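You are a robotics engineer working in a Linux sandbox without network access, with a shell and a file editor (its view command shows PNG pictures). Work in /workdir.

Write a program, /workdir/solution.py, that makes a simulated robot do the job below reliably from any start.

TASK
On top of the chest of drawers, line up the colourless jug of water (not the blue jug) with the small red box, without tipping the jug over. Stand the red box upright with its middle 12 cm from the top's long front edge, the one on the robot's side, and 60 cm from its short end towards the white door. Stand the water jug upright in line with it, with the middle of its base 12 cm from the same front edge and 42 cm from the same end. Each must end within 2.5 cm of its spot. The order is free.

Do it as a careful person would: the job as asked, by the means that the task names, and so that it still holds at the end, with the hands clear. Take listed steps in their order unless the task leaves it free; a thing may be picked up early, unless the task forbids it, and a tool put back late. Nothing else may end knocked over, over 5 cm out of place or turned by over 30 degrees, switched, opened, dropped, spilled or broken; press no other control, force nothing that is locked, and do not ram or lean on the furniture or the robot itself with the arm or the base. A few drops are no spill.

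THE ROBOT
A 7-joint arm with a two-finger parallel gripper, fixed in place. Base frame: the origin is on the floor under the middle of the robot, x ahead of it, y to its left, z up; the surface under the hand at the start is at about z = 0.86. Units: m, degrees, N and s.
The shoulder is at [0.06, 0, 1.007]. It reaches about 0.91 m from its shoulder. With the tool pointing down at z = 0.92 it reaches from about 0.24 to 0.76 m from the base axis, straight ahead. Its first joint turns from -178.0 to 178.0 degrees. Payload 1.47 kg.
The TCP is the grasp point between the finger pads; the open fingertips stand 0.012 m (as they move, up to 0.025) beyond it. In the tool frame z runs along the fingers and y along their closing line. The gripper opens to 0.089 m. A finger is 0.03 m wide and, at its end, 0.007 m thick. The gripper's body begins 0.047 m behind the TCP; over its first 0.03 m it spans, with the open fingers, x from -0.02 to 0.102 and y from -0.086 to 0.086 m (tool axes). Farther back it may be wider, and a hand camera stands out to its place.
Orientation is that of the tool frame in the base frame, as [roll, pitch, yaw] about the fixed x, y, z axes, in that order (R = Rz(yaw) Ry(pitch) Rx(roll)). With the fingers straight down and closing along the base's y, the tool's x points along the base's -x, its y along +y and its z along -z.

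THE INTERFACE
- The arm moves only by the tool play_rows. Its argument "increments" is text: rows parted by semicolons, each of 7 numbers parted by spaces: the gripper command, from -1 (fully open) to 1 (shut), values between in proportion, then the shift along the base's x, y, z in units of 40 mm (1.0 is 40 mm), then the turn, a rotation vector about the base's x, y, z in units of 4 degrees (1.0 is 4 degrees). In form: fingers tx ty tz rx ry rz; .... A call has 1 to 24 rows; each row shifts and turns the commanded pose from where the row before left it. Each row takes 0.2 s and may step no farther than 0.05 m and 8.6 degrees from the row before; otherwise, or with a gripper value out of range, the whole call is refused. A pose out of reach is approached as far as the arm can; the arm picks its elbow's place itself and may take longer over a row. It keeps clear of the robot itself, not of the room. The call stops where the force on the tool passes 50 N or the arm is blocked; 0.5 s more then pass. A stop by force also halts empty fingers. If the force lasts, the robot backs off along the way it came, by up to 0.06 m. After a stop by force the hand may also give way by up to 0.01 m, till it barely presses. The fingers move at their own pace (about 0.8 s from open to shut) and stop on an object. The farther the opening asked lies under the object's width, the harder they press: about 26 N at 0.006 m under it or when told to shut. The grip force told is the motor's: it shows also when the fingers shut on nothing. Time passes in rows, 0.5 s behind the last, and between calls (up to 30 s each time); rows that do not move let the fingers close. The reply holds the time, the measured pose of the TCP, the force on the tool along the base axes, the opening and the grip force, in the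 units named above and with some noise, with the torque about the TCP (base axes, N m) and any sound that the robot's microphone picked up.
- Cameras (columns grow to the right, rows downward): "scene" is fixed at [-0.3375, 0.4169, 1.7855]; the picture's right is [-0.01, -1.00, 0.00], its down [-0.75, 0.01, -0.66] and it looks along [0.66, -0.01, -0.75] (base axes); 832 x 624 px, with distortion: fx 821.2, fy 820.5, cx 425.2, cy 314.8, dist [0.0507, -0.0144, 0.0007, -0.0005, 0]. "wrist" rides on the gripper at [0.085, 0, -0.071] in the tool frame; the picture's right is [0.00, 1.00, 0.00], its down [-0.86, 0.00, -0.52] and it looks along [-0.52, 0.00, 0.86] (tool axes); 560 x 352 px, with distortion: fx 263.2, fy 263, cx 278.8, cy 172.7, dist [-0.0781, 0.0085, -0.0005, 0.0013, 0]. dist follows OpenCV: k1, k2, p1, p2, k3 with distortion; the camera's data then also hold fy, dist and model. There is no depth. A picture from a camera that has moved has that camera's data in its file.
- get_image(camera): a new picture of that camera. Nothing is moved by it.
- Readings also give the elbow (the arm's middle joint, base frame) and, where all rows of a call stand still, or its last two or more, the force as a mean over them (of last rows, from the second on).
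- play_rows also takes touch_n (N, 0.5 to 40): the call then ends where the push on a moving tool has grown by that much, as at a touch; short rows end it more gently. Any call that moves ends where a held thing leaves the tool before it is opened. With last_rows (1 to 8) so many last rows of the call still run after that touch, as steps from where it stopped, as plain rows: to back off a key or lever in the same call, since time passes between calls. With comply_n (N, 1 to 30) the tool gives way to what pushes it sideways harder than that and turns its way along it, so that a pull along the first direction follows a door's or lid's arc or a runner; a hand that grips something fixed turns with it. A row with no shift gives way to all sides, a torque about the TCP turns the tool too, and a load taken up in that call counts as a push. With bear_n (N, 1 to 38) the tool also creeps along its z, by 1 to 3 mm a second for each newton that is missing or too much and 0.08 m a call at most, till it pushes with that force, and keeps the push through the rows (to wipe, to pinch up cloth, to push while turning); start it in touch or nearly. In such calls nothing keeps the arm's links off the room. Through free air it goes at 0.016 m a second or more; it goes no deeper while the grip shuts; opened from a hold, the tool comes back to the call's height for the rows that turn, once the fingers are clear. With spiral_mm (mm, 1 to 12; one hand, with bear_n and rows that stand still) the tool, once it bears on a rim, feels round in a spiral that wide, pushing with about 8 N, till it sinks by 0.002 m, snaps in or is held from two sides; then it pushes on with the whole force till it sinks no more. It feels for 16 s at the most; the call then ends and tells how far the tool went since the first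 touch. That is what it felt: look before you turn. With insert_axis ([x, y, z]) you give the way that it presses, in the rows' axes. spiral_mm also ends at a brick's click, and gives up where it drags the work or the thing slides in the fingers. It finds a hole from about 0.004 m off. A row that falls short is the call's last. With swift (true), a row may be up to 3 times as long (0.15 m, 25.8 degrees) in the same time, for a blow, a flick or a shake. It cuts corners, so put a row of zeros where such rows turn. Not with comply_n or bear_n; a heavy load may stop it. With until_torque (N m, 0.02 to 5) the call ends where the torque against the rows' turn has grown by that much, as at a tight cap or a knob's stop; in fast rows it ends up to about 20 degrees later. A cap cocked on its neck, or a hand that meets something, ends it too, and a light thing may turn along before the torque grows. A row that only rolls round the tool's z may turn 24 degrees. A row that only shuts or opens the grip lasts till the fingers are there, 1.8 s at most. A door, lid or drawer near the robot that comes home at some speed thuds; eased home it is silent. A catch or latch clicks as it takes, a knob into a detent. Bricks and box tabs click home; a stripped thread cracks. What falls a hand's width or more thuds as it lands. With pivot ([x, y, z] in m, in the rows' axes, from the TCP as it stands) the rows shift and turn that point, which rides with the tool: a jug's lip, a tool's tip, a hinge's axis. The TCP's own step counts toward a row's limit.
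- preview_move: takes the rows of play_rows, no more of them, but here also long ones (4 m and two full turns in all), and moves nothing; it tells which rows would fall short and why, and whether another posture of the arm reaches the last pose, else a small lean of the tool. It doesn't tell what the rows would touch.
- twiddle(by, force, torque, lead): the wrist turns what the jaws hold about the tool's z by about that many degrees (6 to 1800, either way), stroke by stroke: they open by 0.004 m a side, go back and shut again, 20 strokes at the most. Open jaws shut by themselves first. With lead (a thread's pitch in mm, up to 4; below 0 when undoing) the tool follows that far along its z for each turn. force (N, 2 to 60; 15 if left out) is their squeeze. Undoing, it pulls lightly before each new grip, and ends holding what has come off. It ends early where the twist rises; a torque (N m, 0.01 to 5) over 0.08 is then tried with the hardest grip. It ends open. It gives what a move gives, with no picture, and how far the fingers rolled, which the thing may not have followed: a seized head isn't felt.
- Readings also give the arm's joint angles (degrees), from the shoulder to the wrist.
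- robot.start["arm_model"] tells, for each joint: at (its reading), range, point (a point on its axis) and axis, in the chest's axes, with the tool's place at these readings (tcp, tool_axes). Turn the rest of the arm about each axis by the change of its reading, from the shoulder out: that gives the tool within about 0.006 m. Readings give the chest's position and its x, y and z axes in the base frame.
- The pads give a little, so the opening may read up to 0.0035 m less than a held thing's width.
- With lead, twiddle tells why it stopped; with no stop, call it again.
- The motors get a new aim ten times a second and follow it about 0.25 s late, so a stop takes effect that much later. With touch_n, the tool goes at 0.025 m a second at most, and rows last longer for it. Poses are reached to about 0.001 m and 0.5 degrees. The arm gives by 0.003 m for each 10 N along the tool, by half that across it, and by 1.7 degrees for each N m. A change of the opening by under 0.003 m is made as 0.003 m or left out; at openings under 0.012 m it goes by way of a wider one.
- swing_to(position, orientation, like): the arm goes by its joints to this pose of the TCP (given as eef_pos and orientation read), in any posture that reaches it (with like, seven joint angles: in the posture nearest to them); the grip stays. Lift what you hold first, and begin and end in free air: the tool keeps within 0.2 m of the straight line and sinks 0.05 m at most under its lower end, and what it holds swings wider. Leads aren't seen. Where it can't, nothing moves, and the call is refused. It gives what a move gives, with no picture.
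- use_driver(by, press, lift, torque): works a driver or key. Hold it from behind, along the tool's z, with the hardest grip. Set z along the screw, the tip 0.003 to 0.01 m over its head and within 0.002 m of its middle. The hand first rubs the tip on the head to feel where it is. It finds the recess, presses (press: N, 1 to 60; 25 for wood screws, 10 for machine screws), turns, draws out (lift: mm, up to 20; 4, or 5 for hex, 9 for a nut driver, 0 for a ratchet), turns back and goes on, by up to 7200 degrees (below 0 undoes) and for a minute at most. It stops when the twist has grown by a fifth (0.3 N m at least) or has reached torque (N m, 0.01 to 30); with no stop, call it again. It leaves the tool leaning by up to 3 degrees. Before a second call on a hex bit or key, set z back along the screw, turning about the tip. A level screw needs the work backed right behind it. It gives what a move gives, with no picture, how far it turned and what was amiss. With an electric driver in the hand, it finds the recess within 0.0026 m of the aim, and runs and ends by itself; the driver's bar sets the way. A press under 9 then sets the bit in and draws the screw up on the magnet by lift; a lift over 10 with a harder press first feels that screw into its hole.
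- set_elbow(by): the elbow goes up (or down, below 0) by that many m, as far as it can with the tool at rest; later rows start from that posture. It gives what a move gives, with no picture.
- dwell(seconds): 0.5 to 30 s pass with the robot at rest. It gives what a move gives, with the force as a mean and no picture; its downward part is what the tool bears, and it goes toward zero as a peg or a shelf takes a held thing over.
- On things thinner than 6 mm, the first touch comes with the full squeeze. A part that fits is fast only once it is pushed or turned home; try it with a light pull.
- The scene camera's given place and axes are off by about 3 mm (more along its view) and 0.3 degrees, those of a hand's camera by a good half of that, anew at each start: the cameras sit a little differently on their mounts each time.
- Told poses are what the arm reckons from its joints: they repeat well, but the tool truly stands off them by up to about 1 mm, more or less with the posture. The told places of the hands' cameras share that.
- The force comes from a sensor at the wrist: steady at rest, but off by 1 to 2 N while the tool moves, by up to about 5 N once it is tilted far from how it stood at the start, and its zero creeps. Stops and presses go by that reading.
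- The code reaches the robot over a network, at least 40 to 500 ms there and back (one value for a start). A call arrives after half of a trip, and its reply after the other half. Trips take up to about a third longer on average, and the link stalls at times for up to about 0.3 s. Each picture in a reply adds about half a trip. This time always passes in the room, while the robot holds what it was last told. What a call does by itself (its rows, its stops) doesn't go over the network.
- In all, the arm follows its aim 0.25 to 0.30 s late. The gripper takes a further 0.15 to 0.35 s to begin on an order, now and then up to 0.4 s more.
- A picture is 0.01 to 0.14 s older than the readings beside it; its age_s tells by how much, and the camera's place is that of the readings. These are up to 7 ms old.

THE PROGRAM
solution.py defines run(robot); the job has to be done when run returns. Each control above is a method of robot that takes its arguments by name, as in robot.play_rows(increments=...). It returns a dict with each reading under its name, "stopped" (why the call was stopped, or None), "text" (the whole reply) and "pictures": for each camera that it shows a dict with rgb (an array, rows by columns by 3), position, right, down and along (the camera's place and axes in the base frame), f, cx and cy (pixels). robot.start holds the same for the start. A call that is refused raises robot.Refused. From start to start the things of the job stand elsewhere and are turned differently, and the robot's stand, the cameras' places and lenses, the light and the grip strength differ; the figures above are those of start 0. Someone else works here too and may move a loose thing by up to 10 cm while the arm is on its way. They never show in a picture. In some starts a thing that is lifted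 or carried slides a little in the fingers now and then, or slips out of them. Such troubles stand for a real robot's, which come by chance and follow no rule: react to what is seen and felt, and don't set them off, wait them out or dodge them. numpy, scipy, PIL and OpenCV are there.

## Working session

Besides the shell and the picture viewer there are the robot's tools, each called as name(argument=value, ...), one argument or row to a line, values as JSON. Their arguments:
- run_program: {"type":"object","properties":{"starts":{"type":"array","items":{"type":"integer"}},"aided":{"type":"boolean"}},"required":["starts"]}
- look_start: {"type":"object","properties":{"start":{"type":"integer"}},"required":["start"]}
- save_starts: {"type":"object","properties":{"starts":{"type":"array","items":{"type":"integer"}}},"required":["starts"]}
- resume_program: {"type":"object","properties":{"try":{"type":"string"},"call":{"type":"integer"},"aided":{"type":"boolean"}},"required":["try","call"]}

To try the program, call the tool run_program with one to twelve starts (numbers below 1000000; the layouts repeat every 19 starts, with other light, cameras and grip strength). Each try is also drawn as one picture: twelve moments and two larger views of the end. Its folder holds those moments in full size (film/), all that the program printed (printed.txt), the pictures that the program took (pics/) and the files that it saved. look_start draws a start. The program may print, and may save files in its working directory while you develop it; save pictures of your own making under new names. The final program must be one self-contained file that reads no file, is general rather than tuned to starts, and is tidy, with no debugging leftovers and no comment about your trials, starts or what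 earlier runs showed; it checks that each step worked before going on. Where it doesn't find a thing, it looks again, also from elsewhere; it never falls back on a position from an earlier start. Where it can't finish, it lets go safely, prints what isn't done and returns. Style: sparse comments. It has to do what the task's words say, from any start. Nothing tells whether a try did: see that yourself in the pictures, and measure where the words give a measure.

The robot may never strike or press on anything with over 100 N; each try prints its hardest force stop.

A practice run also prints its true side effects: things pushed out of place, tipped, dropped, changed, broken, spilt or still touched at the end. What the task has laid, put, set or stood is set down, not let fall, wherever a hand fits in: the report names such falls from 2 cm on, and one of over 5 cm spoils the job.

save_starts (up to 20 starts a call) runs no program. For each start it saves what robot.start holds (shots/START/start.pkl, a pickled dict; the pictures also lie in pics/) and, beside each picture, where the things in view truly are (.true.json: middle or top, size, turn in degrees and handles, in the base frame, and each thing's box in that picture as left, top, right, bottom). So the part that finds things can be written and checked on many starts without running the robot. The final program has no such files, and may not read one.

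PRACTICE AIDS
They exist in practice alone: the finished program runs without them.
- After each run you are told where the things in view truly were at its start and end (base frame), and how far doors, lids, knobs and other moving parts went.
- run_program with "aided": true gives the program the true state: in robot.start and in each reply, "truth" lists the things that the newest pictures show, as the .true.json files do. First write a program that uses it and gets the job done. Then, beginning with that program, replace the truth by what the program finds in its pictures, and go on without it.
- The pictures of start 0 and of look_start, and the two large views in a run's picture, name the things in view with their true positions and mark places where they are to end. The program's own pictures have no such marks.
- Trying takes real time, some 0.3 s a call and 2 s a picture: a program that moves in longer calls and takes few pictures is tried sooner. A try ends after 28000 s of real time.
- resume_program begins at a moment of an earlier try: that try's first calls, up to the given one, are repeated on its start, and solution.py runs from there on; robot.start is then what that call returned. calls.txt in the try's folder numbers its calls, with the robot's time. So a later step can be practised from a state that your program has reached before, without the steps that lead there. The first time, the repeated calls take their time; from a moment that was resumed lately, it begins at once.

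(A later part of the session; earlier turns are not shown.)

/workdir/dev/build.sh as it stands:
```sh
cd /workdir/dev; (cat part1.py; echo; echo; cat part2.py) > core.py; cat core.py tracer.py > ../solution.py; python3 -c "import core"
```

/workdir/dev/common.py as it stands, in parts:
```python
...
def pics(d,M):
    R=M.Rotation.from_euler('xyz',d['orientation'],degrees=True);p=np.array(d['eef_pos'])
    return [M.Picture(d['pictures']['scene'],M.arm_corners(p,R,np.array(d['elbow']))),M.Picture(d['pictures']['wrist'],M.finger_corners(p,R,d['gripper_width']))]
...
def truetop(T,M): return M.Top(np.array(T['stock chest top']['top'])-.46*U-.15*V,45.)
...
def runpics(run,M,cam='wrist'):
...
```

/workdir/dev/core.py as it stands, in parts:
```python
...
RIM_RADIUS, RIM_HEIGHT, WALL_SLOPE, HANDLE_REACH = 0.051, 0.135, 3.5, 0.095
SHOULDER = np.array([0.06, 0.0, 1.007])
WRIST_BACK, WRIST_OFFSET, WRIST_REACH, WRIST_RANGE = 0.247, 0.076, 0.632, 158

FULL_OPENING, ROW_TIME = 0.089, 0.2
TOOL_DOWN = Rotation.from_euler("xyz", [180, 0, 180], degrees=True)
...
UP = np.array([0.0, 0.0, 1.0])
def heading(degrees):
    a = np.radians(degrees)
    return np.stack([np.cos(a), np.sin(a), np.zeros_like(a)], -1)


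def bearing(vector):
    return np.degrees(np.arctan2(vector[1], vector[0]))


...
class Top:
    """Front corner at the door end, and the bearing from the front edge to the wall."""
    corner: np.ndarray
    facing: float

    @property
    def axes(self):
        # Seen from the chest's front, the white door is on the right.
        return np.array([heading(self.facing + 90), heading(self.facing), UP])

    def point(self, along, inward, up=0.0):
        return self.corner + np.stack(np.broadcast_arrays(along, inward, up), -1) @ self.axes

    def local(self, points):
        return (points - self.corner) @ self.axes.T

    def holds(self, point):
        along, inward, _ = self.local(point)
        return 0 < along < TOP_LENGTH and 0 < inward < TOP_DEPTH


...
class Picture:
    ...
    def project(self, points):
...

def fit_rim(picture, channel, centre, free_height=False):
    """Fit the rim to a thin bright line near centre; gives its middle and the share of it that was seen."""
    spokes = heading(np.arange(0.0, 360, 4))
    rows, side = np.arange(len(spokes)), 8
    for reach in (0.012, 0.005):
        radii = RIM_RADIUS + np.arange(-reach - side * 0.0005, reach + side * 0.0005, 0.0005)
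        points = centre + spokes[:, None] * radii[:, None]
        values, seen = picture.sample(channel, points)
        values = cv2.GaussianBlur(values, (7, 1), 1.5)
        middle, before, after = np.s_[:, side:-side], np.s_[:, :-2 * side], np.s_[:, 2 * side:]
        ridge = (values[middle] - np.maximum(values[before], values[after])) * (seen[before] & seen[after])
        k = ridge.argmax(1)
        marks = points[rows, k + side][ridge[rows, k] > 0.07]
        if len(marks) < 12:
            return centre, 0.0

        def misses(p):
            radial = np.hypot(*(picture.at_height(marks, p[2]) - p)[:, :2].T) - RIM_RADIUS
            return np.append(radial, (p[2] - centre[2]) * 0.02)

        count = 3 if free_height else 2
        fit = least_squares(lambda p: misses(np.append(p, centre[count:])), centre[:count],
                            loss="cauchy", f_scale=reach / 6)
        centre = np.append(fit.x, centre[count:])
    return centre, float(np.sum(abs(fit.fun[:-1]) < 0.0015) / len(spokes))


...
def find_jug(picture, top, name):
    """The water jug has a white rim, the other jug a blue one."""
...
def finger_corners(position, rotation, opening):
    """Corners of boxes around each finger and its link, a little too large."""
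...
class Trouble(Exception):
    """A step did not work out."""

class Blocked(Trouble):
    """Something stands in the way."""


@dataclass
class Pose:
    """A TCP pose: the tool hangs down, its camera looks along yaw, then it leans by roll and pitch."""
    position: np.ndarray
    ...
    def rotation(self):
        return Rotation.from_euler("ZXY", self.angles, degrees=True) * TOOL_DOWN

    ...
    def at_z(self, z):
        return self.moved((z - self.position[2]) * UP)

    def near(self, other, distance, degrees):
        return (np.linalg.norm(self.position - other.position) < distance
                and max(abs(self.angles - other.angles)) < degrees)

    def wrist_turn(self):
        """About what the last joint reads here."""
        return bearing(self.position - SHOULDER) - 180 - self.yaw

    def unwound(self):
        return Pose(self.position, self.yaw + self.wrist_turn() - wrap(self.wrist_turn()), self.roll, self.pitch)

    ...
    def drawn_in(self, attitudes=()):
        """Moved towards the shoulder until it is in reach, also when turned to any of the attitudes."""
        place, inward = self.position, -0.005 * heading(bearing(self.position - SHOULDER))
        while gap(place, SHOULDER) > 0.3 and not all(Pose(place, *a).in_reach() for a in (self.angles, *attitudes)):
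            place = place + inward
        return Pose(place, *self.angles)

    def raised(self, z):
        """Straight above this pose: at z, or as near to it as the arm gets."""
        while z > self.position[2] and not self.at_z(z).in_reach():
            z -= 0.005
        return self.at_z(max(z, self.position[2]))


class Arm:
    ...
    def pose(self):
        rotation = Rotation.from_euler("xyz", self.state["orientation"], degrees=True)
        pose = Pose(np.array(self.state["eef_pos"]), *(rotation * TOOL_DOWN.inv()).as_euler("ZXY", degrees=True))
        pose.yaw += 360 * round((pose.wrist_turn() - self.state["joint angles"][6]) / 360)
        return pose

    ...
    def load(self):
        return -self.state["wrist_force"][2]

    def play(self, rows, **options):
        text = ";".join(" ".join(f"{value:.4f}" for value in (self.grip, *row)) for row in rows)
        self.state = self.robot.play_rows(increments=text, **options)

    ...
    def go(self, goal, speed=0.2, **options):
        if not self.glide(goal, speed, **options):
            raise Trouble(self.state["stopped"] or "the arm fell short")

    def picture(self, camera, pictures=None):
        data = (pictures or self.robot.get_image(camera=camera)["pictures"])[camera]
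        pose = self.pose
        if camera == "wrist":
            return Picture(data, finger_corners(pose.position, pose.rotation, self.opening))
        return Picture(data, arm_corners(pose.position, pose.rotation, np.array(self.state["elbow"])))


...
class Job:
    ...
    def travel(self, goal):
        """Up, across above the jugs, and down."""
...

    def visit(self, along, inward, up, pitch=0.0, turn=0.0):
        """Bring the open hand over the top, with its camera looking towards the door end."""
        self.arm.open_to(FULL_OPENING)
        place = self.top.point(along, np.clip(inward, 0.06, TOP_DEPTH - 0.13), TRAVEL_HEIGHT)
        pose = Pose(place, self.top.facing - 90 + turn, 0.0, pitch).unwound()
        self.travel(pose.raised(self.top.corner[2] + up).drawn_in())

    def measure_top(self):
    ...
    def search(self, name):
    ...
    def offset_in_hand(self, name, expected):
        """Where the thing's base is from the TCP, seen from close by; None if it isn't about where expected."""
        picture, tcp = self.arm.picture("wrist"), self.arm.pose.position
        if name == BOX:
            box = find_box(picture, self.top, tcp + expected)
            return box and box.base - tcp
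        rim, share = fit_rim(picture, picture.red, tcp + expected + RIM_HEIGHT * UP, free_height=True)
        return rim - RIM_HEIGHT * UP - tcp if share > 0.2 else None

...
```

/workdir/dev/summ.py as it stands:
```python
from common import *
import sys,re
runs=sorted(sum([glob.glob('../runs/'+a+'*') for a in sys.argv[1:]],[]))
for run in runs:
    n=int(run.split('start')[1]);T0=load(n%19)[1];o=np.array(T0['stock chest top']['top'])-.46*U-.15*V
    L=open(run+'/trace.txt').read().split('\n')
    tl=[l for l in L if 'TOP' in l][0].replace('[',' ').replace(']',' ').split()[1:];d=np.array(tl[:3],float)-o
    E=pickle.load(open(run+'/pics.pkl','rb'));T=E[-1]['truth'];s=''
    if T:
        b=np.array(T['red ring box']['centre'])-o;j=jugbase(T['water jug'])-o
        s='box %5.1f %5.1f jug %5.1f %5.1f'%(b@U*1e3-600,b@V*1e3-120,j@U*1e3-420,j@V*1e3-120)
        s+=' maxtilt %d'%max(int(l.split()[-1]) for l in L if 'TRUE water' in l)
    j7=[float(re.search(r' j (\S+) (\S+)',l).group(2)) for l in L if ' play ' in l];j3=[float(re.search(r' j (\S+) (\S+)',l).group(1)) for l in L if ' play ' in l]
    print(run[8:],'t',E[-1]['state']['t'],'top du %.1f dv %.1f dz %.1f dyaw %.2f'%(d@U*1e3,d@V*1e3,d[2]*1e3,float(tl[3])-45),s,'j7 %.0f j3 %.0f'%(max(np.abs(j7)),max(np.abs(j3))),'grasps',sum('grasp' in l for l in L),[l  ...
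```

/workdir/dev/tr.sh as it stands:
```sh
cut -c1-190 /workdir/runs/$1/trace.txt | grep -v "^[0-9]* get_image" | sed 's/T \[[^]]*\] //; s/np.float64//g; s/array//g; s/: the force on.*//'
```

```bash
cd /workdir/dev; cat ../runs/018_start5002/printed.txt; sh tr.sh 018_start5002 | grep -n -E "inhand|grasp|seen|TRUE" | cut -c1-220; cat ../runs/017_start5002/printed.txt; cat ../runs/017_start5002/calls.txt | sed -n 38,50p; ls ../runs/017_start5002/pics | tr '\n' ' '
```

```text
Moving the red box: it is not between the fingers.
Done: the red box stands 0.2 cm from its spot.
Done: the water jug stands 0.2 cm from its spot.
1:      TRUE red ring box [0.061, 0.553, 0.873] 90.0 0
2:      TRUE water jug [0.5, 0.216, 0.928] -55.0 0
4:      TRUE jug of bath detergent [0.664, 0.268, 0.928] -45.0 0
7:   seen {'red box': (([0.0534, 0.561 , 0.8611]), 180.0, False), 'water jug': (([0.484 , 0.2357, 0.8611]), -54.0, True), 'blue jug': (([0.6459, 0.2845, 0.8611]), -51.0, True)}
8:   seen {'water jug': (([0.4855, 0.2325, 0.8611]), -54.0, True), 'blue jug': (([0.6461, 0.2815, 0.8611]), -51.0, True)}
9:   seen {'water jug': (([0.4844, 0.2328, 0.8611]), -54.0, True)}
10:   seen {'red box': (([0.0575, 0.5535, 0.8611]), -90.1, True)}
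13:   seen {'red box': (([0.0574, 0.5532, 0.8611]), -90.4, True)}
14:   grasp red box Pose(position=([0.0574, 0.5532, 0.8891]), yaw=(-90.37325800908447), roll=0.0, pitch=0.0)
17:   seen {'red box': (([0.0592, 0.555 , 0.861 ]), -90.5, True)}
21:      TRUE red ring box [0.091, 0.481, 0.873] 90.0 0
22:   inhand red box [ 0.03  -0.073 -0.03 ] exp [-0.0004 -0.0001 -0.0282] 
25:   seen {'red box': (([0.0883, 0.4821, 0.8611]), -90.2, True)}
27:   seen {'red box': (([0.0882, 0.4818, 0.8611]), -90.6, True)}
28:   grasp red box Pose(position=([0.0882, 0.4818, 0.8891]), yaw=(-90.58635339955264), roll=0.0, pitch=0.0)
31:   seen {'red box': (([0.0894, 0.4834, 0.861 ]), -90.1, True)}
35:   inhand red box [ 0.0003 -0.0005 -0.0287] exp [ 0.0003 -0.     -0.0281] 
37:      TRUE red ring box [0.089, 0.48, 0.873] 90.0 0
38:   inhand red box [-0.0018 -0.0023 -0.029 ] exp [ 0.0003 -0.0005 -0.0287] 
40:      TRUE red ring box [0.089, 0.481, 0.887] 90.0 0
41:   inhand red box [-0.0019 -0.0019 -0.0288] exp [-0.0018 -0.0023 -0.029 ] 
43:      TRUE red ring box [0.136, 0.48, 0.888] 90.0 0
44:   inhand red box [-0.0016 -0.0017 -0.0294] exp [-0.0019 -0.0019 -0.0288] 
46:      TRUE red ring box [0.136, 0.48, 0.873] 90.0 0
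50:   seen {'red box': (([0.1328, 0.4812, 0.8611]), -89.9, True)}
52:   seen {'water jug': (([0.4852, 0.2321, 0.8611]), -57.0, True), 'blue jug': (([0.6457, 0.2812, 0.8611]), -51.0, True)}
53:   grasp water jug Pose(position=([0.451 , 0.1979, 0.9781]), yaw=(-45.109753074025434), roll=3.5, pitch=0.0)
57:   seen {'water jug': (([0.4852, 0.2323, 0.8611]), -57.0, True), 'blue jug': (([0.6442, 0.2819, 0.8611]), -51.0, True)}
61:   inhand water jug [ 0.0337  0.0343 -0.1165] exp [ 0.0343  0.0341 -0.117 ] 0.38
63:      TRUE water jug [0.498, 0.215, 0.928] -54.0 0
64:   inhand water jug [ 0.0304  0.0326 -0.1165] exp [ 0.0337  0.0343 -0.1165] 0.4
66:      TRUE water jug [0.498, 0.214, 0.942] -54.0 1
67:      TRUE water jug [0.498, 0.214, 0.941] -54.0 1
68:   inhand water jug [ 0.0328  0.0332 -0.1192] exp [ 0.0304  0.0326 -0.1165] 0.43
70:      TRUE water jug [0.424, 0.257, 0.945] -54.0 0
71:   inhand water jug [ 0.032   0.0326 -0.1184] exp [ 0.0328  0.0332 -0.1192] 0.43
73:      TRUE water jug [0.352, 0.298, 0.944] -54.0 0
74:      TRUE water jug [0.352, 0.298, 0.943] -54.0 0
75:   inhand water jug [ 0.032   0.0327 -0.1182] exp [ 0.032   0.0326 -0.1184] 0.48
77:      TRUE water jug [0.276, 0.337, 0.943] -54.0 0
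78:      TRUE water jug [0.276, 0.337, 0.944] -54.0 0
79:   inhand water jug [ 0.0318  0.0327 -0.1179] exp [ 0.032   0.0327 -0.1182] 0.48
81:      TRUE water jug [0.276, 0.337, 0.928] -54.0 0
86:   seen {'red box': (([0.1324, 0.481 , 0.8611]), -89.6, True), 'water jug': (([0.2596, 0.3545, 0.8611]), -54.0, True)}
Moving the water jug: it is not between the fingers.
Done: the red box stands 0.2 cm from its spot.
Done: the water jug stands 0.2 cm from its spot.
38 62.2 s play_rows
39 65.3 s play_rows
40 65.4 s get_image
41 68.7 s play_rows
42 68.9 s get_image
43 70.9 s play_rows
44 72.7 s play_rows
45 74.0 s play_rows
46 74.1 s get_image
47 75.6 s play_rows
48 79.0 s play_rows
49 79.1 s get_image
50 81.1 s play_rows
000_scene.json 000_scene.png 000_wrist.json 000_wrist.png 002_wrist.json 002_wrist.png 005_wrist.json 005_wrist.png 007_wrist.json 007_wrist.png 010_wrist.json 010_wrist.png 013_wrist.json 013_wrist.png 017_wrist.json 017_wrist.png 020_wrist.json 020_wrist.png 022_wrist.json 022_wrist.png 025_wrist.json 025_wrist.png 027_wrist.json 027_wrist.png 034_wrist.json 034_wrist.png 037_wrist.json 037_wrist.png 042_wrist.json 042_wrist.png 045_wrist.json 045_wrist.png 051_wrist.json 051_wrist.png 053_wrist.json 053_wrist.png 058_wrist.json 058_wrist.png 062_wrist.json 062_wrist.png 064_wrist.json 064_wrist.png 066_wrist.json 066_wrist.png 069_wrist.json 069_wrist.png 071_wrist.json 071_wrist.png 074_wrist.json 074_wrist.png 081_wrist.json 081_wrist.png 
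```

```bash
cd /workdir/dev; cat > t_5002.py <<'E'
from common import *
import core as M
_,T=load(5002%19);top=truetop(T,M)
def P(n,opening):
    f=f'../runs/017_start5002/pics/{n:03d}_wrist';d=json.load(open(f+'.json'));d['rgb']=cv2.imread(f+'.png')[:,:,::-1]
    ax=np.array([d['right'],d['down'],d['along']]);tool=np.array([[0,1,0],[-.857,0,-.515],[-.515,0,.857]])
    R=M.Rotation.from_matrix(ax.T@tool);p=np.array(d['position'])-R.apply([.085,0,-.071])
    print(n,p,R.as_euler('xyz',degrees=True))
    return M.Picture(d,M.finger_corners(p,R,opening)),d['rgb']
a,ra=P(42,.044);b,rb=P(45,.044)
j=M.find_jug(a,top,M.JUG);print(j)
for dz in (0,.002,-.002):
  c=j.base+(M.RIM_HEIGHT+dz)*M.UP
  print(c,M.fit_rim(b,b.red,c,True),M.fit_rim(b,b.red,c,False))
ims=[]
for p,r in ((a,ra),(b,rb)):
    im=cv2.resize(r[:,:,::-1].copy(),None,fx=2,fy=2)
    for q in p.project(j.base+M.RIM_HEIGHT*M.UP+M.RIM_RADIUS*M.heading(np.arange(0,360,4.))): cv2.circle(im,tuple((q*2).astype(int)),2,(0,0,255),-1)
    im[cv2.resize(p.clear,None,fx=2,fy=2)==0]//=2
    ims.append(im)
cv2.imwrite('z.png',np.vstack(ims))
E
python3 t_5002.py
```

```text
42 [0.4519 0.1975 1.0392] [176.6396   0.0082 134.9409]
45 [0.4507 0.1981 0.978 ] [176.5673   0.0975 134.6842]
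Thing(base=array([0.4861, 0.2326, 0.86  ]), turn=np.float64(-57.0), turn_seen=False)
[0.4861 0.2326 0.995 ] (array([0.4982, 0.238 , 0.9898]), 0.23333333333333334) (array([0.486 , 0.2329, 0.995 ]), 0.36666666666666664)
[0.4861 0.2326 0.997 ] (array([0.4979, 0.2379, 0.9898]), 0.23333333333333334) (array([0.4832, 0.2317, 0.997 ]), 0.4)
[0.4861 0.2326 0.993 ] (array([0.4844, 0.2322, 0.9963]), 0.37777777777777777) (array([0.491, 0.235, 0.993]), 0.2777777777777778)
```

View /workdir/dev/z.png

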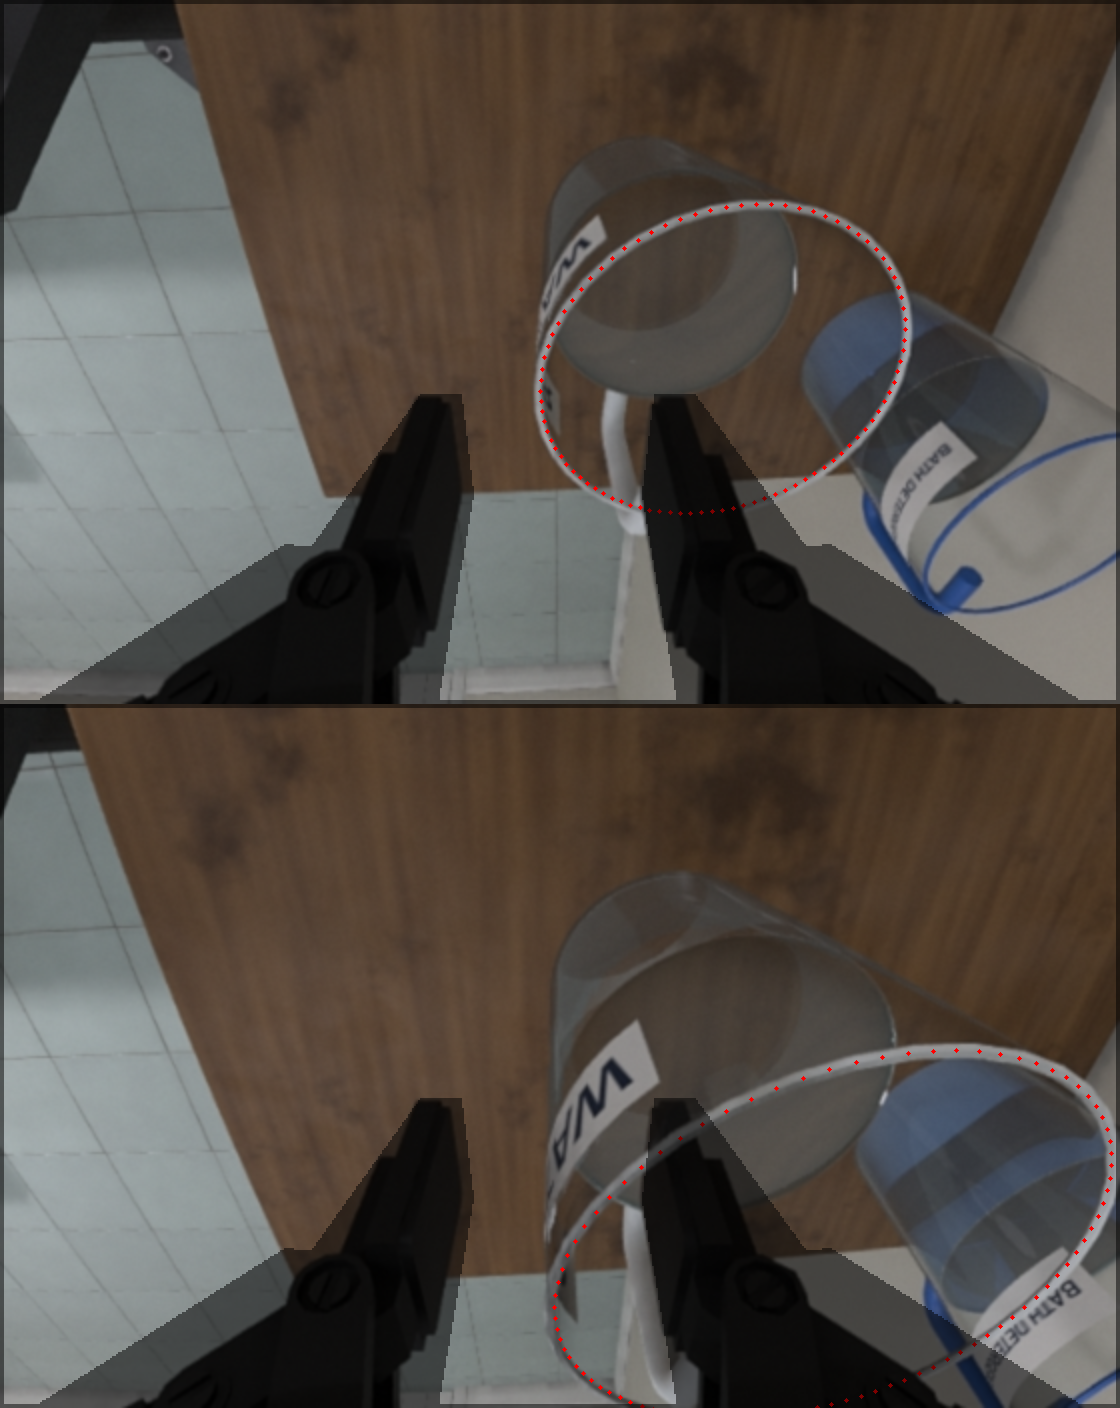

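```bash
cd /workdir/dev; python3 - <<'E'
p=open('part1.py').read()
p=p.replace('''def fit_rim(picture, channel, centre, free_height=False):
    """Fit the rim to a thin bright line near centre; gives its middle and the share of it that was seen."""
    spokes = heading(np.arange(0.0, 360, 4))
    rows, side = np.arange(len(spokes)), 8
    for reach in (0.012, 0.005):''','''def fit_rim(picture, channel, centre, leeway=0.012, free_height=False):
    """Fit the rim to a thin bright line near centre; gives its middle and the share of it that was seen."""
    spokes = heading(np.arange(0.0, 360, 4))
    rows, side = np.arange(len(spokes)), 8
    for reach in (leeway, 0.005):''')
p=p.replace('''WRIST_BACK, WRIST_OFFSET, WRIST_REACH, WRIST_RANGE = 0.247, 0.076, 0.632, 158
''','''WRIST_BACK, WRIST_OFFSET, WRIST_REACH, WRIST_RANGE = 0.247, 0.076, 0.632, 158
MAX_TWIST = 50  # of the upper arm; with more, the joints may run into their limits
''')
open('part1.py','w').write(p)
p=open('part2.py').read()
p=p.replace('''        rim, share = fit_rim(picture, picture.red, tcp + expected + RIM_HEIGHT * UP, free_height=True)
        return''','''        fits = [fit_rim(picture, picture.red, tcp + expected + RIM_HEIGHT * UP, leeway, free_height=True)
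                for leeway in (0.004, 0.012)]
        rim, share = max(fits, key=lambda fit: fit[1])
        return''')
p=p.replace('''class Blocked(Trouble):
    """Something stands in the way."""
''','''class Blocked(Trouble):
    """Something stands in the way."""


class FellShort(Trouble):
    """The joints did not get the tool to a pose."""
''')
p=p.replace('''    def play(self, rows, **options):''','''    @property
    def twisted(self):
        return abs(self.state["joint angles"][2]) > MAX_TWIST

    def play(self, rows, **options):''')
p=p.replace('''            raise Trouble(self.state["stopped"] or "the arm fell short")
''','''            raise Trouble(self.state["stopped"]) if self.state["stopped"] else FellShort("the arm fell short")

    def swing(self, goal):
        """Go to goal by the joints, into the posture with the elbow up."""
        like = [bearing(goal.position - SHOULDER), 0, 0, 90, 0, 90, goal.wrist_turn()]
        self.state = self.robot.swing_to(position=goal.position.tolist(), like=[float(angle) for angle in like],
                                         orientation=goal.rotation.as_euler("xyz", degrees=True).tolist())
        if not self.pose.near(goal, 0.01, 5):
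            raise Trouble(self.state["stopped"] or "the arm did not change its posture")
''')
p=p.replace('''    def visit(self, along, inward, up, pitch=0.0, turn=0.0):''','''    def untwist(self):
        """Bring the elbow up, high above the jugs and far from the wall, since the hand sways meanwhile."""
        rest = Pose(SHOULDER + 0.36 * heading(self.top.facing), self.top.facing - 90).at_z(self.safe_z + 0.1).unwound()
        with suppress(FellShort):
            self.travel(rest)
        with suppress(self.arm.robot.Refused):
            self.arm.swing(rest)

    def visit(self, along, inward, up, pitch=0.0, turn=0.0):''')
p=p.replace('''        self.travel(pose.raised(self.top.corner[2] + up).drawn_in())
''','''        pose = pose.raised(self.top.corner[2] + up).drawn_in()
        if not self.arm.twisted:
            with suppress(FellShort):
                return self.travel(pose)
        self.untwist()
        self.travel(pose)
''')
open('part2.py','w').write(p)
E
sh build.sh; awk 'length>120' core.py
cat > t_inhand2.py <<'E'
from common import *
import core as M,re,sys
rng=np.random.default_rng(0);R=[]
for run in sorted(glob.glob('../runs/01[0-68]_*')):
    if not os.path.exists(run+'/pics.pkl'): continue
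    L=open(run+'/trace.txt').read().split('\n');n=0;I={}
    for l in L:
        m=re.match(r'(\d+) ',l)
        if m: n=int(m.group(1))
        if 'inhand water jug' in l:
            I[n]=np.array(re.search(r'exp \[([^]]*)\]',l).group(1).split(),float)
    try: E=list(runpics(run,M))
    except Exception as e: print(run,e);continue
    for e,p,rgb in E:
        if e['n'] not in I: continue
        c=np.array(e['state']['eef_pos'])+I[e['n']]+M.RIM_HEIGHT*M.UP
        a=M.fit_rim(p,p.red,c,0.012,True);b=M.fit_rim(p,p.red,c,0.004,True)
        best=max((b,a),key=lambda f:f[1]);d=np.linalg.norm(a[0]-best[0])
        R.append((a[1],best[1],d))
        if d>0.002: print(run[8:],e['n'],(a[0]-c)*1e3,round(a[1],2),(b[0]-c)*1e3,round(b[1],2))
R=np.array(R);print(len(R),np.percentile(R,[0,1,5,50,95,100],axis=0))
E
python3 t_inhand2.py; sed -i 's/M.fit_rim(b,b.red,c,True),M.fit_rim(b,b.red,c,False)/M.fit_rim(b,b.red,c,0.012,True),M.fit_rim(b,b.red,c,0.004,True)/' t_5002.py; python3 t_5002.py
```

```text
010_start18 35 [ 5.6808  2.7845 -2.1278] 0.31 [-0.7448 -0.3175  1.0555] 0.39
256 [[0.2778 0.3111 0.    ]
 [0.3111 0.3222 0.    ]
 [0.3333 0.3333 0.    ]
 [0.4333 0.4333 0.0001]
 [0.5222 0.525  0.0004]
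 [0.5667 0.5667 0.0078]]
42 [0.4519 0.1975 1.0392] [176.6396   0.0082 134.9409]
45 [0.4507 0.1981 0.978 ] [176.5673   0.0975 134.6842]
Thing(base=array([0.4861, 0.2326, 0.86  ]), turn=np.float64(-57.0), turn_seen=False)
[0.4861 0.2326 0.995 ] (array([0.4982, 0.238 , 0.9898]), 0.23333333333333334) (array([0.4842, 0.2321, 0.9964]), 0.3888888888888889)
[0.4861 0.2326 0.997 ] (array([0.4979, 0.2379, 0.9898]), 0.23333333333333334) (array([0.4842, 0.2323, 0.9964]), 0.3888888888888889)
[0.4861 0.2326 0.993 ] (array([0.4844, 0.2322, 0.9963]), 0.37777777777777777) (array([0.4879, 0.2319, 0.9916]), 0.34444444444444444)
```

run_program(
  starts=[5005,169,172,16,175,1],
  aided=true,
)

```text
start 5005: the program ran to its end; ended at 84 s after 52 calls; force stops 0; side effects: none; picture: runs/020_start5005/film.png
truly, at the start (base frame, m): red ring box middle [0.161, 0.548, 0.873], turned -109.0 degrees; stock chest top top [0.332, 0.403, 0.86], turned 45.0 degrees; water jug middle [0.504, 0.138, 0.928], turned -55.0 degrees; jug of bath detergent middle [0.704, 0.237, 0.928], turned -45.0 degrees; wire drawer middle [0.538, 0.194, 0.78], slid to 0.0 (shut 0.0, open 0.26)
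truly, at the end (base frame, m): red ring box middle [0.209, 0.482, 0.873], turned -109.0 degrees; stock chest top top [0.332, 0.403, 0.86], turned 45.0 degrees; water jug middle [0.352, 0.336, 0.928], turned -56.0 degrees; red ring box lid middle [0.209, 0.482, 0.89], turned to 0.0 degrees (shut 0.0, open 100.0)
truly, parts that move: wire drawer slides from 0 (shut) to 260 (open) mm: 0 at the start, 0 to 0 on the way, 0 at the end; red ring box lid turns from 0 (shut) to 100 (open) degrees: -0 at the start, -0 to -0 on the way, 0 at the end
Moving the red box: it has slid in the fingers.
Done: the red box stands 0.2 cm from its spot.
Done: the water jug stands 0.3 cm from its spot.

start 169: the program ran to its end; ended at 99 s after 64 calls; force stops 0; side effects: none; picture: runs/020_start169/film.png
truly, at the start (base frame, m): red ring box middle [0.096, 0.523, 0.873], turned 162.0 degrees; stock chest top top [0.297, 0.368, 0.86], turned 45.0 degrees; water jug middle [0.582, 0.09, 0.928], turned -55.0 degrees; jug of bath detergent middle [0.704, 0.201, 0.928], turned -45.0 degrees; wire drawer middle [0.502, 0.159, 0.78], slid to 0.0 (shut 0.0, open 0.26)
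truly, at the end (base frame, m): red ring box middle [0.173, 0.448, 0.873], turned 162.0 degrees; stock chest top top [0.297, 0.368, 0.86], turned 45.0 degrees; water jug middle [0.314, 0.305, 0.928], turned -53.0 degrees; red ring box lid middle [0.173, 0.448, 0.89], turned to -0.0 degrees (shut 0.0, open 100.0); signets drawer middle [0.295, 0.366, 0.78], slid to 0.0 (shut 0.0, open 0.26); finished drawer middle [0.088, 0.573, 0.78], slid to 0.0 (shut 0.0, open 0.26)
truly, parts that move: wire drawer slides from 0 (shut) to 260 (open) mm: 0 at the start, 0 to 0 on the way, 0 at the end; signets drawer slides from 0 (shut) to 260 (open) mm: 0 at the start, 0 to 0 on the way, 0 at the end; red ring box lid turns from 0 (shut) to 100 (open) degrees: -0 at the start, -0 to -0 on the way, -0 at the end; finished drawer slides from 0 (shut) to 260 (open) mm: 0 at the start, 0 to 0 on the way, 0 at the end; sheet drawer slides from 0 (shut) to 260 (open) mm: 0 at the start, 0 to 0 on the way, 0 at the end; scrap drawer slides from 0 (shut) to 260 (open) mm: 0 at the start, 0 to 0 on the way, 0 at the end; stones drawer slides from 0 (shut) to 260 (open) mm: 0 at the start, 0 to 0 on the way, 0 at the end; orders drawer slides from 0 (shut) to 260 (open) mm: 0 at the start, 0 to 0 on the way, 0 at the end
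Done: the red box stands 0.3 cm from its spot.
Done: the water jug stands 0.4 cm from its spot.

start 172: the program ran to its end; ended at 116 s after 62 calls; force stops 0; side effects: none; picture: runs/020_start172/film.png
truly, at the start (base frame, m): red ring box middle [0.146, 0.513, 0.873], turned -154.0 degrees; stock chest top top [0.297, 0.368, 0.86], turned 45.0 degrees; water jug middle [0.46, 0.14, 0.928], turned -55.0 degrees; jug of bath detergent middle [0.662, 0.195, 0.928], turned -45.0 degrees; wire drawer middle [0.502, 0.159, 0.78], slid to 0.0 (shut 0.0, open 0.26)
truly, at the end (base frame, m): red ring box middle [0.173, 0.444, 0.873], turned -155.0 degrees; stock chest top top [0.297, 0.368, 0.86], turned 45.0 degrees; water jug middle [0.311, 0.3, 0.928], turned -56.0 degrees; red ring box lid middle [0.174, 0.444, 0.89], turned to 0.0 degrees (shut 0.0, open 100.0)
truly, parts that move: wire drawer slides from 0 (shut) to 260 (open) mm: 0 at the start, 0 to 0 on the way, 0 at the end; red ring box lid turns from 0 (shut) to 100 (open) degrees: -0 at the start, -0 to -0 on the way, 0 at the end
Moving the red box: it is no longer where it was.
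Done: the red box stands 0.1 cm from its spot.
Done: the water jug stands 0.2 cm from its spot.

start 16: the program ran to its end; ended at 86 s after 54 calls; force stops 0; side effects: none; picture: runs/020_start16/film.png
truly, at the start (base frame, m): red ring box middle [0.159, 0.611, 0.873], turned -141.0 degrees; stock chest top top [0.332, 0.474, 0.86], turned 45.0 degrees; water jug middle [0.511, 0.286, 0.928], turned -55.0 degrees
truly, at the end (base frame, m): red ring box middle [0.21, 0.554, 0.873], turned -142.0 degrees; stock chest top top [0.332, 0.474, 0.86], turned 45.0 degrees; water jug middle [0.35, 0.407, 0.928], turned -53.0 degrees; red ring box lid middle [0.21, 0.554, 0.89], turned to -0.0 degrees (shut 0.0, open 100.0)
truly, parts that move: wire drawer slides from 0 (shut) to 260 (open) mm: 0 at the start, 0 to 0 on the way, 0 at the end; red ring box lid turns from 0 (shut) to 100 (open) degrees: -0 at the start, -0 to -0 on the way, -0 at the end
Done: the red box stands 0.4 cm from its spot.
Done: the water jug stands 0.1 cm from its spot.

start 175: the program ran to its end; ended at 101 s after 54 calls; force stops 0; side effects: none; picture: runs/020_start175/film.png
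truly, at the start (base frame, m): red ring box middle [0.081, 0.529, 0.873], turned 53.0 degrees; stock chest top top [0.297, 0.368, 0.86], turned 45.0 degrees; water jug middle [0.526, 0.123, 0.928], turned -55.0 degrees; wire drawer middle [0.502, 0.159, 0.78], slid to 0.0 (shut 0.0, open 0.26); jug of bath detergent middle [0.671, 0.204, 0.928], turned -45.0 degrees; signets drawer middle [0.295, 0.366, 0.78], slid to 0.0 (shut 0.0, open 0.26); tools drawer middle [0.502, 0.159, 0.683], slid to 0.0 (shut 0.0, open 0.26)
truly, at the end (base frame, m): red ring box middle [0.176, 0.446, 0.873], turned 53.0 degrees; stock chest top top [0.297, 0.368, 0.86], turned 45.0 degrees; water jug middle [0.311, 0.301, 0.928], turned -58.0 degrees; red ring box lid middle [0.176, 0.446, 0.89], turned to -0.0 degrees (shut 0.0, open 100.0)
truly, parts that move: wire drawer slides from 0 (shut) to 260 (open) mm: 0 at the start, 0 to 0 on the way, 0 at the end; signets drawer slides from 0 (shut) to 260 (open) mm: 0 at the start, 0 to 0 on the way, 0 at the end; tools drawer slides from 0 (shut) to 260 (open) mm: 0 at the start, 0 to 0 on the way, 0 at the end; red ring box lid turns from 0 (shut) to 100 (open) degrees: -0 at the start, -0 to -0 on the way, -0 at the end
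Done: the red box stands 0.2 cm from its spot.
Done: the water jug stands 0.2 cm from its spot.

start 1: the program ran to its end; ended at 95 s after 52 calls; force stops 0; side effects: none; picture: runs/020_start1/film.png
truly, at the start (base frame, m): red ring box middle [0.146, 0.513, 0.873], turned -154.0 degrees; stock chest top top [0.297, 0.368, 0.86], turned 45.0 degrees; water jug middle [0.46, 0.14, 0.928], turned -55.0 degrees; jug of bath detergent middle [0.662, 0.195, 0.928], turned -45.0 degrees; wire drawer middle [0.502, 0.159, 0.78], slid to 0.0 (shut 0.0, open 0.26)
truly, at the end (base frame, m): red ring box middle [0.169, 0.444, 0.873], turned -154.0 degrees; stock chest top top [0.297, 0.368, 0.86], turned 45.0 degrees; water jug middle [0.312, 0.301, 0.928], turned -54.0 degrees; red ring box lid middle [0.17, 0.445, 0.89], turned to 0.0 degrees (shut 0.0, open 100.0)
truly, parts that move: wire drawer slides from 0 (shut) to 260 (open) mm: 0 at the start, 0 to 0 on the way, 0 at the end; red ring box lid turns from 0 (shut) to 100 (open) degrees: -0 at the start, -0 to -0 on the way, 0 at the end
Done: the red box stands 0.4 cm from its spot.
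Done: the water jug stands 0.1 cm from its spot.
```

```bash
cd /workdir/dev; python3 summ.py 020 | cut -c1-200; for r in $(ls ../runs | grep ^020); do echo $r; grep -E " (play|swin) " ../runs/$r/trace.txt | sed -E 's/^[0-9]+ (\S+) .* j (\S+) (\S+).*/\1:\2/; s/play://' | tr '\n' ' '; echo; done; sh tr.sh 020_start5005 | head -14
```

```text
020_start1 t 94.0 top du 2.9 dv -6.3 dz -0.7 dyaw -0.06 box   4.2  -6.8 jug   3.3  -3.4 maxtilt 0 j7 131 j3 32 grasps 2 []
020_start16 t 86.2 top du 5.5 dv -2.5 dz 7.9 dyaw 0.10 box   2.8   0.3 jug   1.2  -1.7 maxtilt 1 j7 138 j3 60 grasps 2 []
020_start169 t 99.1 top du 7.2 dv 1.0 dz 6.1 dyaw 0.10 box   4.2  -1.1 jug   4.7   0.5 maxtilt 1 j7 128 j3 33 grasps 2 []
020_start172 t 115.9 top du 1.7 dv -2.5 dz -2.5 dyaw 0.00 box   1.4  -3.9 jug   3.1  -4.1 maxtilt 1 j7 131 j3 54 grasps 3 ['Moving the red box: it is no longer where it was.']
020_start175 t 100.7 top du -0.0 dv -2.6 dz 1.6 dyaw 0.09 box   0.7  -0.4 jug   3.7  -2.6 maxtilt 1 j7 123 j3 62 grasps 2 []
020_start5005 t 84.1 top du 0.4 dv -1.6 dz 3.0 dyaw -0.01 box   2.8  -1.1 jug  -0.4   0.9 maxtilt 0 j7 118 j3 37 grasps 2 ['Moving the red box: it has slid in the fingers.']
020_start1
-32.3 swin:0.6 -15.9 -1.6 12.9 20.0 25.5 20.6 20.6 20.5 20.5 20.9 20.1 20.2 20.2 20.4 21.1 -7.8 -7.7 -11.5 -11.7 -11.6 -12.3 -12.3 -12.0 -4.7 2.5 9.9 10.1 10.1 9.0 9.1 22.8 
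020_start16
-60.4 -38.8 swin:0.8 3.0 12.5 12.9 13.0 10.8 24.9 23.0 23.3 23.0 23.0 23.4 23.9 23.8 23.8 26.7 16.5 4.1 4.1 3.6 3.7 3.6 3.9 3.9 4.0 8.3 12.7 17.6 17.7 17.7 17.5 17.5 26.3 
020_start169
-33.2 swin:0.7 -16.2 -2.3 12.6 22.9 25.6 21.0 21.0 20.9 21.0 21.3 20.3 18.3 18.4 18.4 19.0 17.5 -14.2 -14.4 -16.5 -23.7 -14.9 -14.9 -15.6 -15.4 -15.5 -15.4 -15.4 -15.2 -9.5 -5.8 2.1 10.5 10.7 10.8 9.7 9.7 23.9 
020_start172
48.2 45.9 45.7 53.5 42.8 swin:0.4 13.0 21.6 27.4 27.6 28.8 22.7 25.6 28.0 28.3 28.3 21.0 21.0 21.3 22.7 22.8 22.8 22.8 23.2 -5.7 -5.7 -7.5 -7.7 -7.7 -8.1 -8.1 -8.1 -1.0 6.2 13.4 13.6 13.6 12.2 12.2 26.5 
020_start175
-61.8 -29.2 swin:0.3 -2.9 11.9 23.1 18.5 18.9 19.0 15.5 15.5 15.7 14.1 11.7 11.8 11.8 12.8 9.0 -24.7 -24.7 -24.5 -24.8 -24.8 -25.1 -25.1 -24.8 -17.7 -8.0 1.4 1.6 1.5 1.5 1.5 13.4 
020_start5005
-36.6 swin:0.6 -13.9 -2.0 10.4 9.5 4.8 5.7 5.7 6.0 6.0 6.2 4.5 4.6 4.6 6.1 7.5 -17.1 -17.0 -22.1 -22.2 -22.2 -22.7 -22.7 -22.4 -14.2 -6.2 1.2 1.3 1.3 1.6 1.6 12.1 
      TRUE red ring box [0.161, 0.548, 0.873] -109.0 0
      TRUE water jug [0.504, 0.138, 0.928] -55.0 0
      TRUE jug of bath detergent [0.704, 0.237, 0.928] -45.0 0
1 play 2.7 [0.3141, 0.2538, 1.1603] [179.9, -0.1, 134.7] F [0.3, -0.3, 0.2] w 0.0888 0.1 j -36.6 -72.9  
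2 swin 4.5 [0.3145, 0.2546, 1.1601] [-180.0, 0.0, 134.9] F [-0.1, -0.2, 0.4] w 0.0888 0.0 j 0.6 -90.1  
3 play 7.1 [0.5587, 0.1763, 1.1396] [-180.0, 0.1, 134.9] F [0.1, -0.2, 0.6] w 0.0888 0.0 j -13.9 -117.5  
5 play 9.7 [0.3881, 0.3469, 1.1903] [-180.0, -9.8, 135.1] F [-0.1, -0.1, 0.3] w 0.0888 0.0 j -2.0 -92.1  
7 play 12.0 [0.2193, 0.5168, 1.1795] [-180.0, -20.0, 134.9] F [0.0, -0.2, 0.1] w 0.0888 0.1 j 10.4 -68.4  
   seen {'red box': (([0.1601, 0.5418, 0.863 ]), 71.0, False), 'water jug': (([0.4913, 0.1495, 0.863 ]), -57.0, True), 'blue jug': (([0.6893, 0.2465, 0.863 ]), -48.0, True)}
   seen {'water jug': (([0.493, 0.154, 0.863]), -57.0, True), 'blue jug': (([0.6897, 0.251 , 0.863 ]), -48.0, True)}
   seen {'water jug': (([0.493 , 0.1543, 0.863 ]), -57.0, True), 'blue jug': (([0.69  , 0.2515, 0.863 ]), -45.0, True)}
   seen {'red box': (([0.1623, 0.5475, 0.8631]), 71.9, False)}
   TOP [ 0.5498 -0.0292  0.863 ] 44.986724277306664
9 play 14.6 [0.1633, 0.5469, 1.0632] [-179.9, -0.3, 135.0] F [0.0, -0.1, 0.8] w 0.0888 0.0 j 9.5 -54.2  
```

View /workdir/runs/020_start5005/film.png

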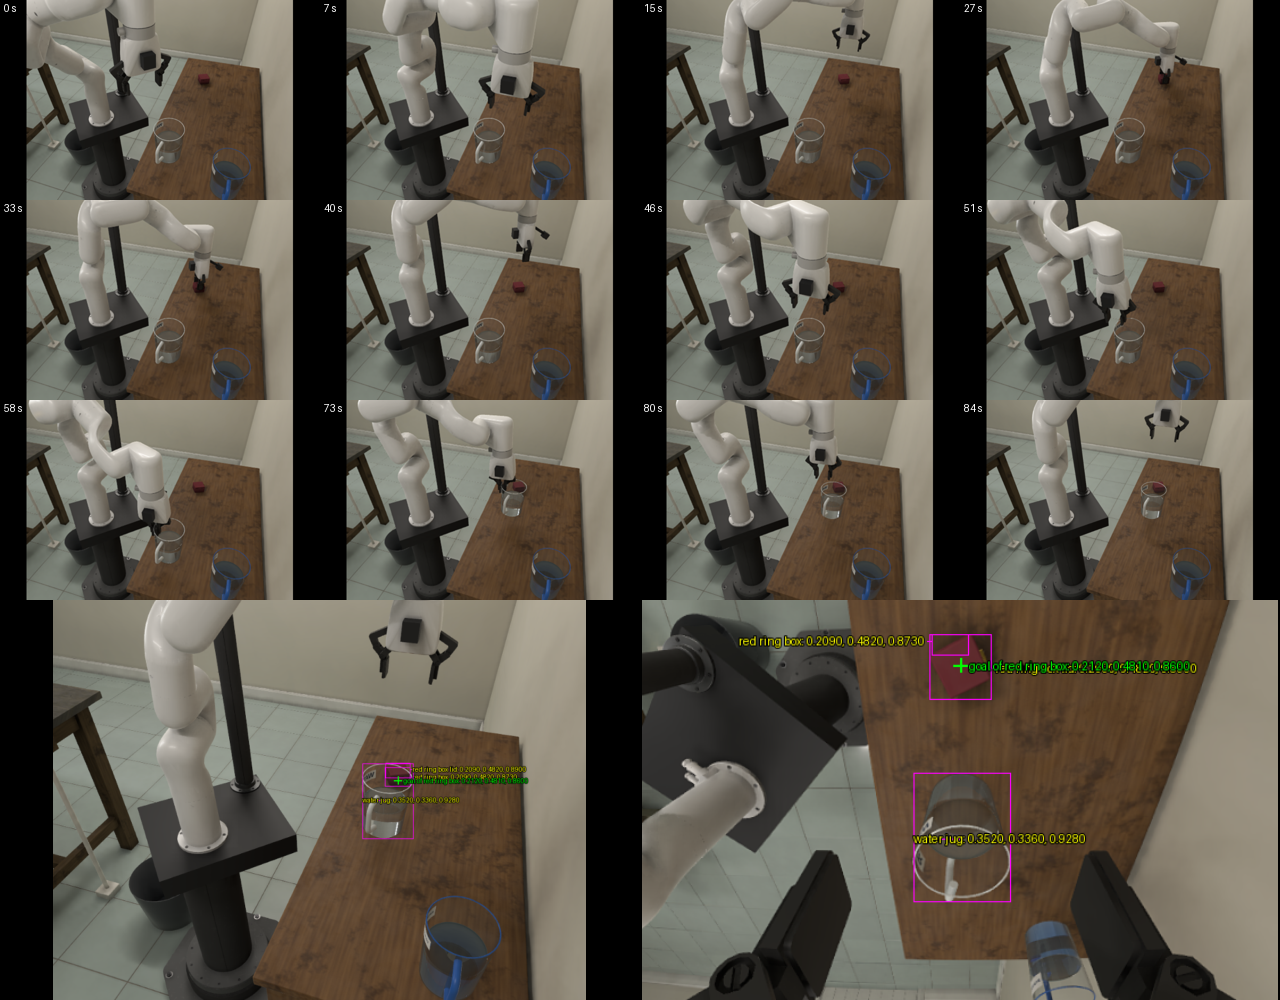

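```bash
cd /workdir/dev; cp core.py ../solution.py; cp core.py good_v2.py; grep -c -E "truth|pickle|open\(" ../solution.py; python3 -m pyflakes ../solution.py 2>&1 | head
```

```text
0
python3.13: No module named pyflakes
```

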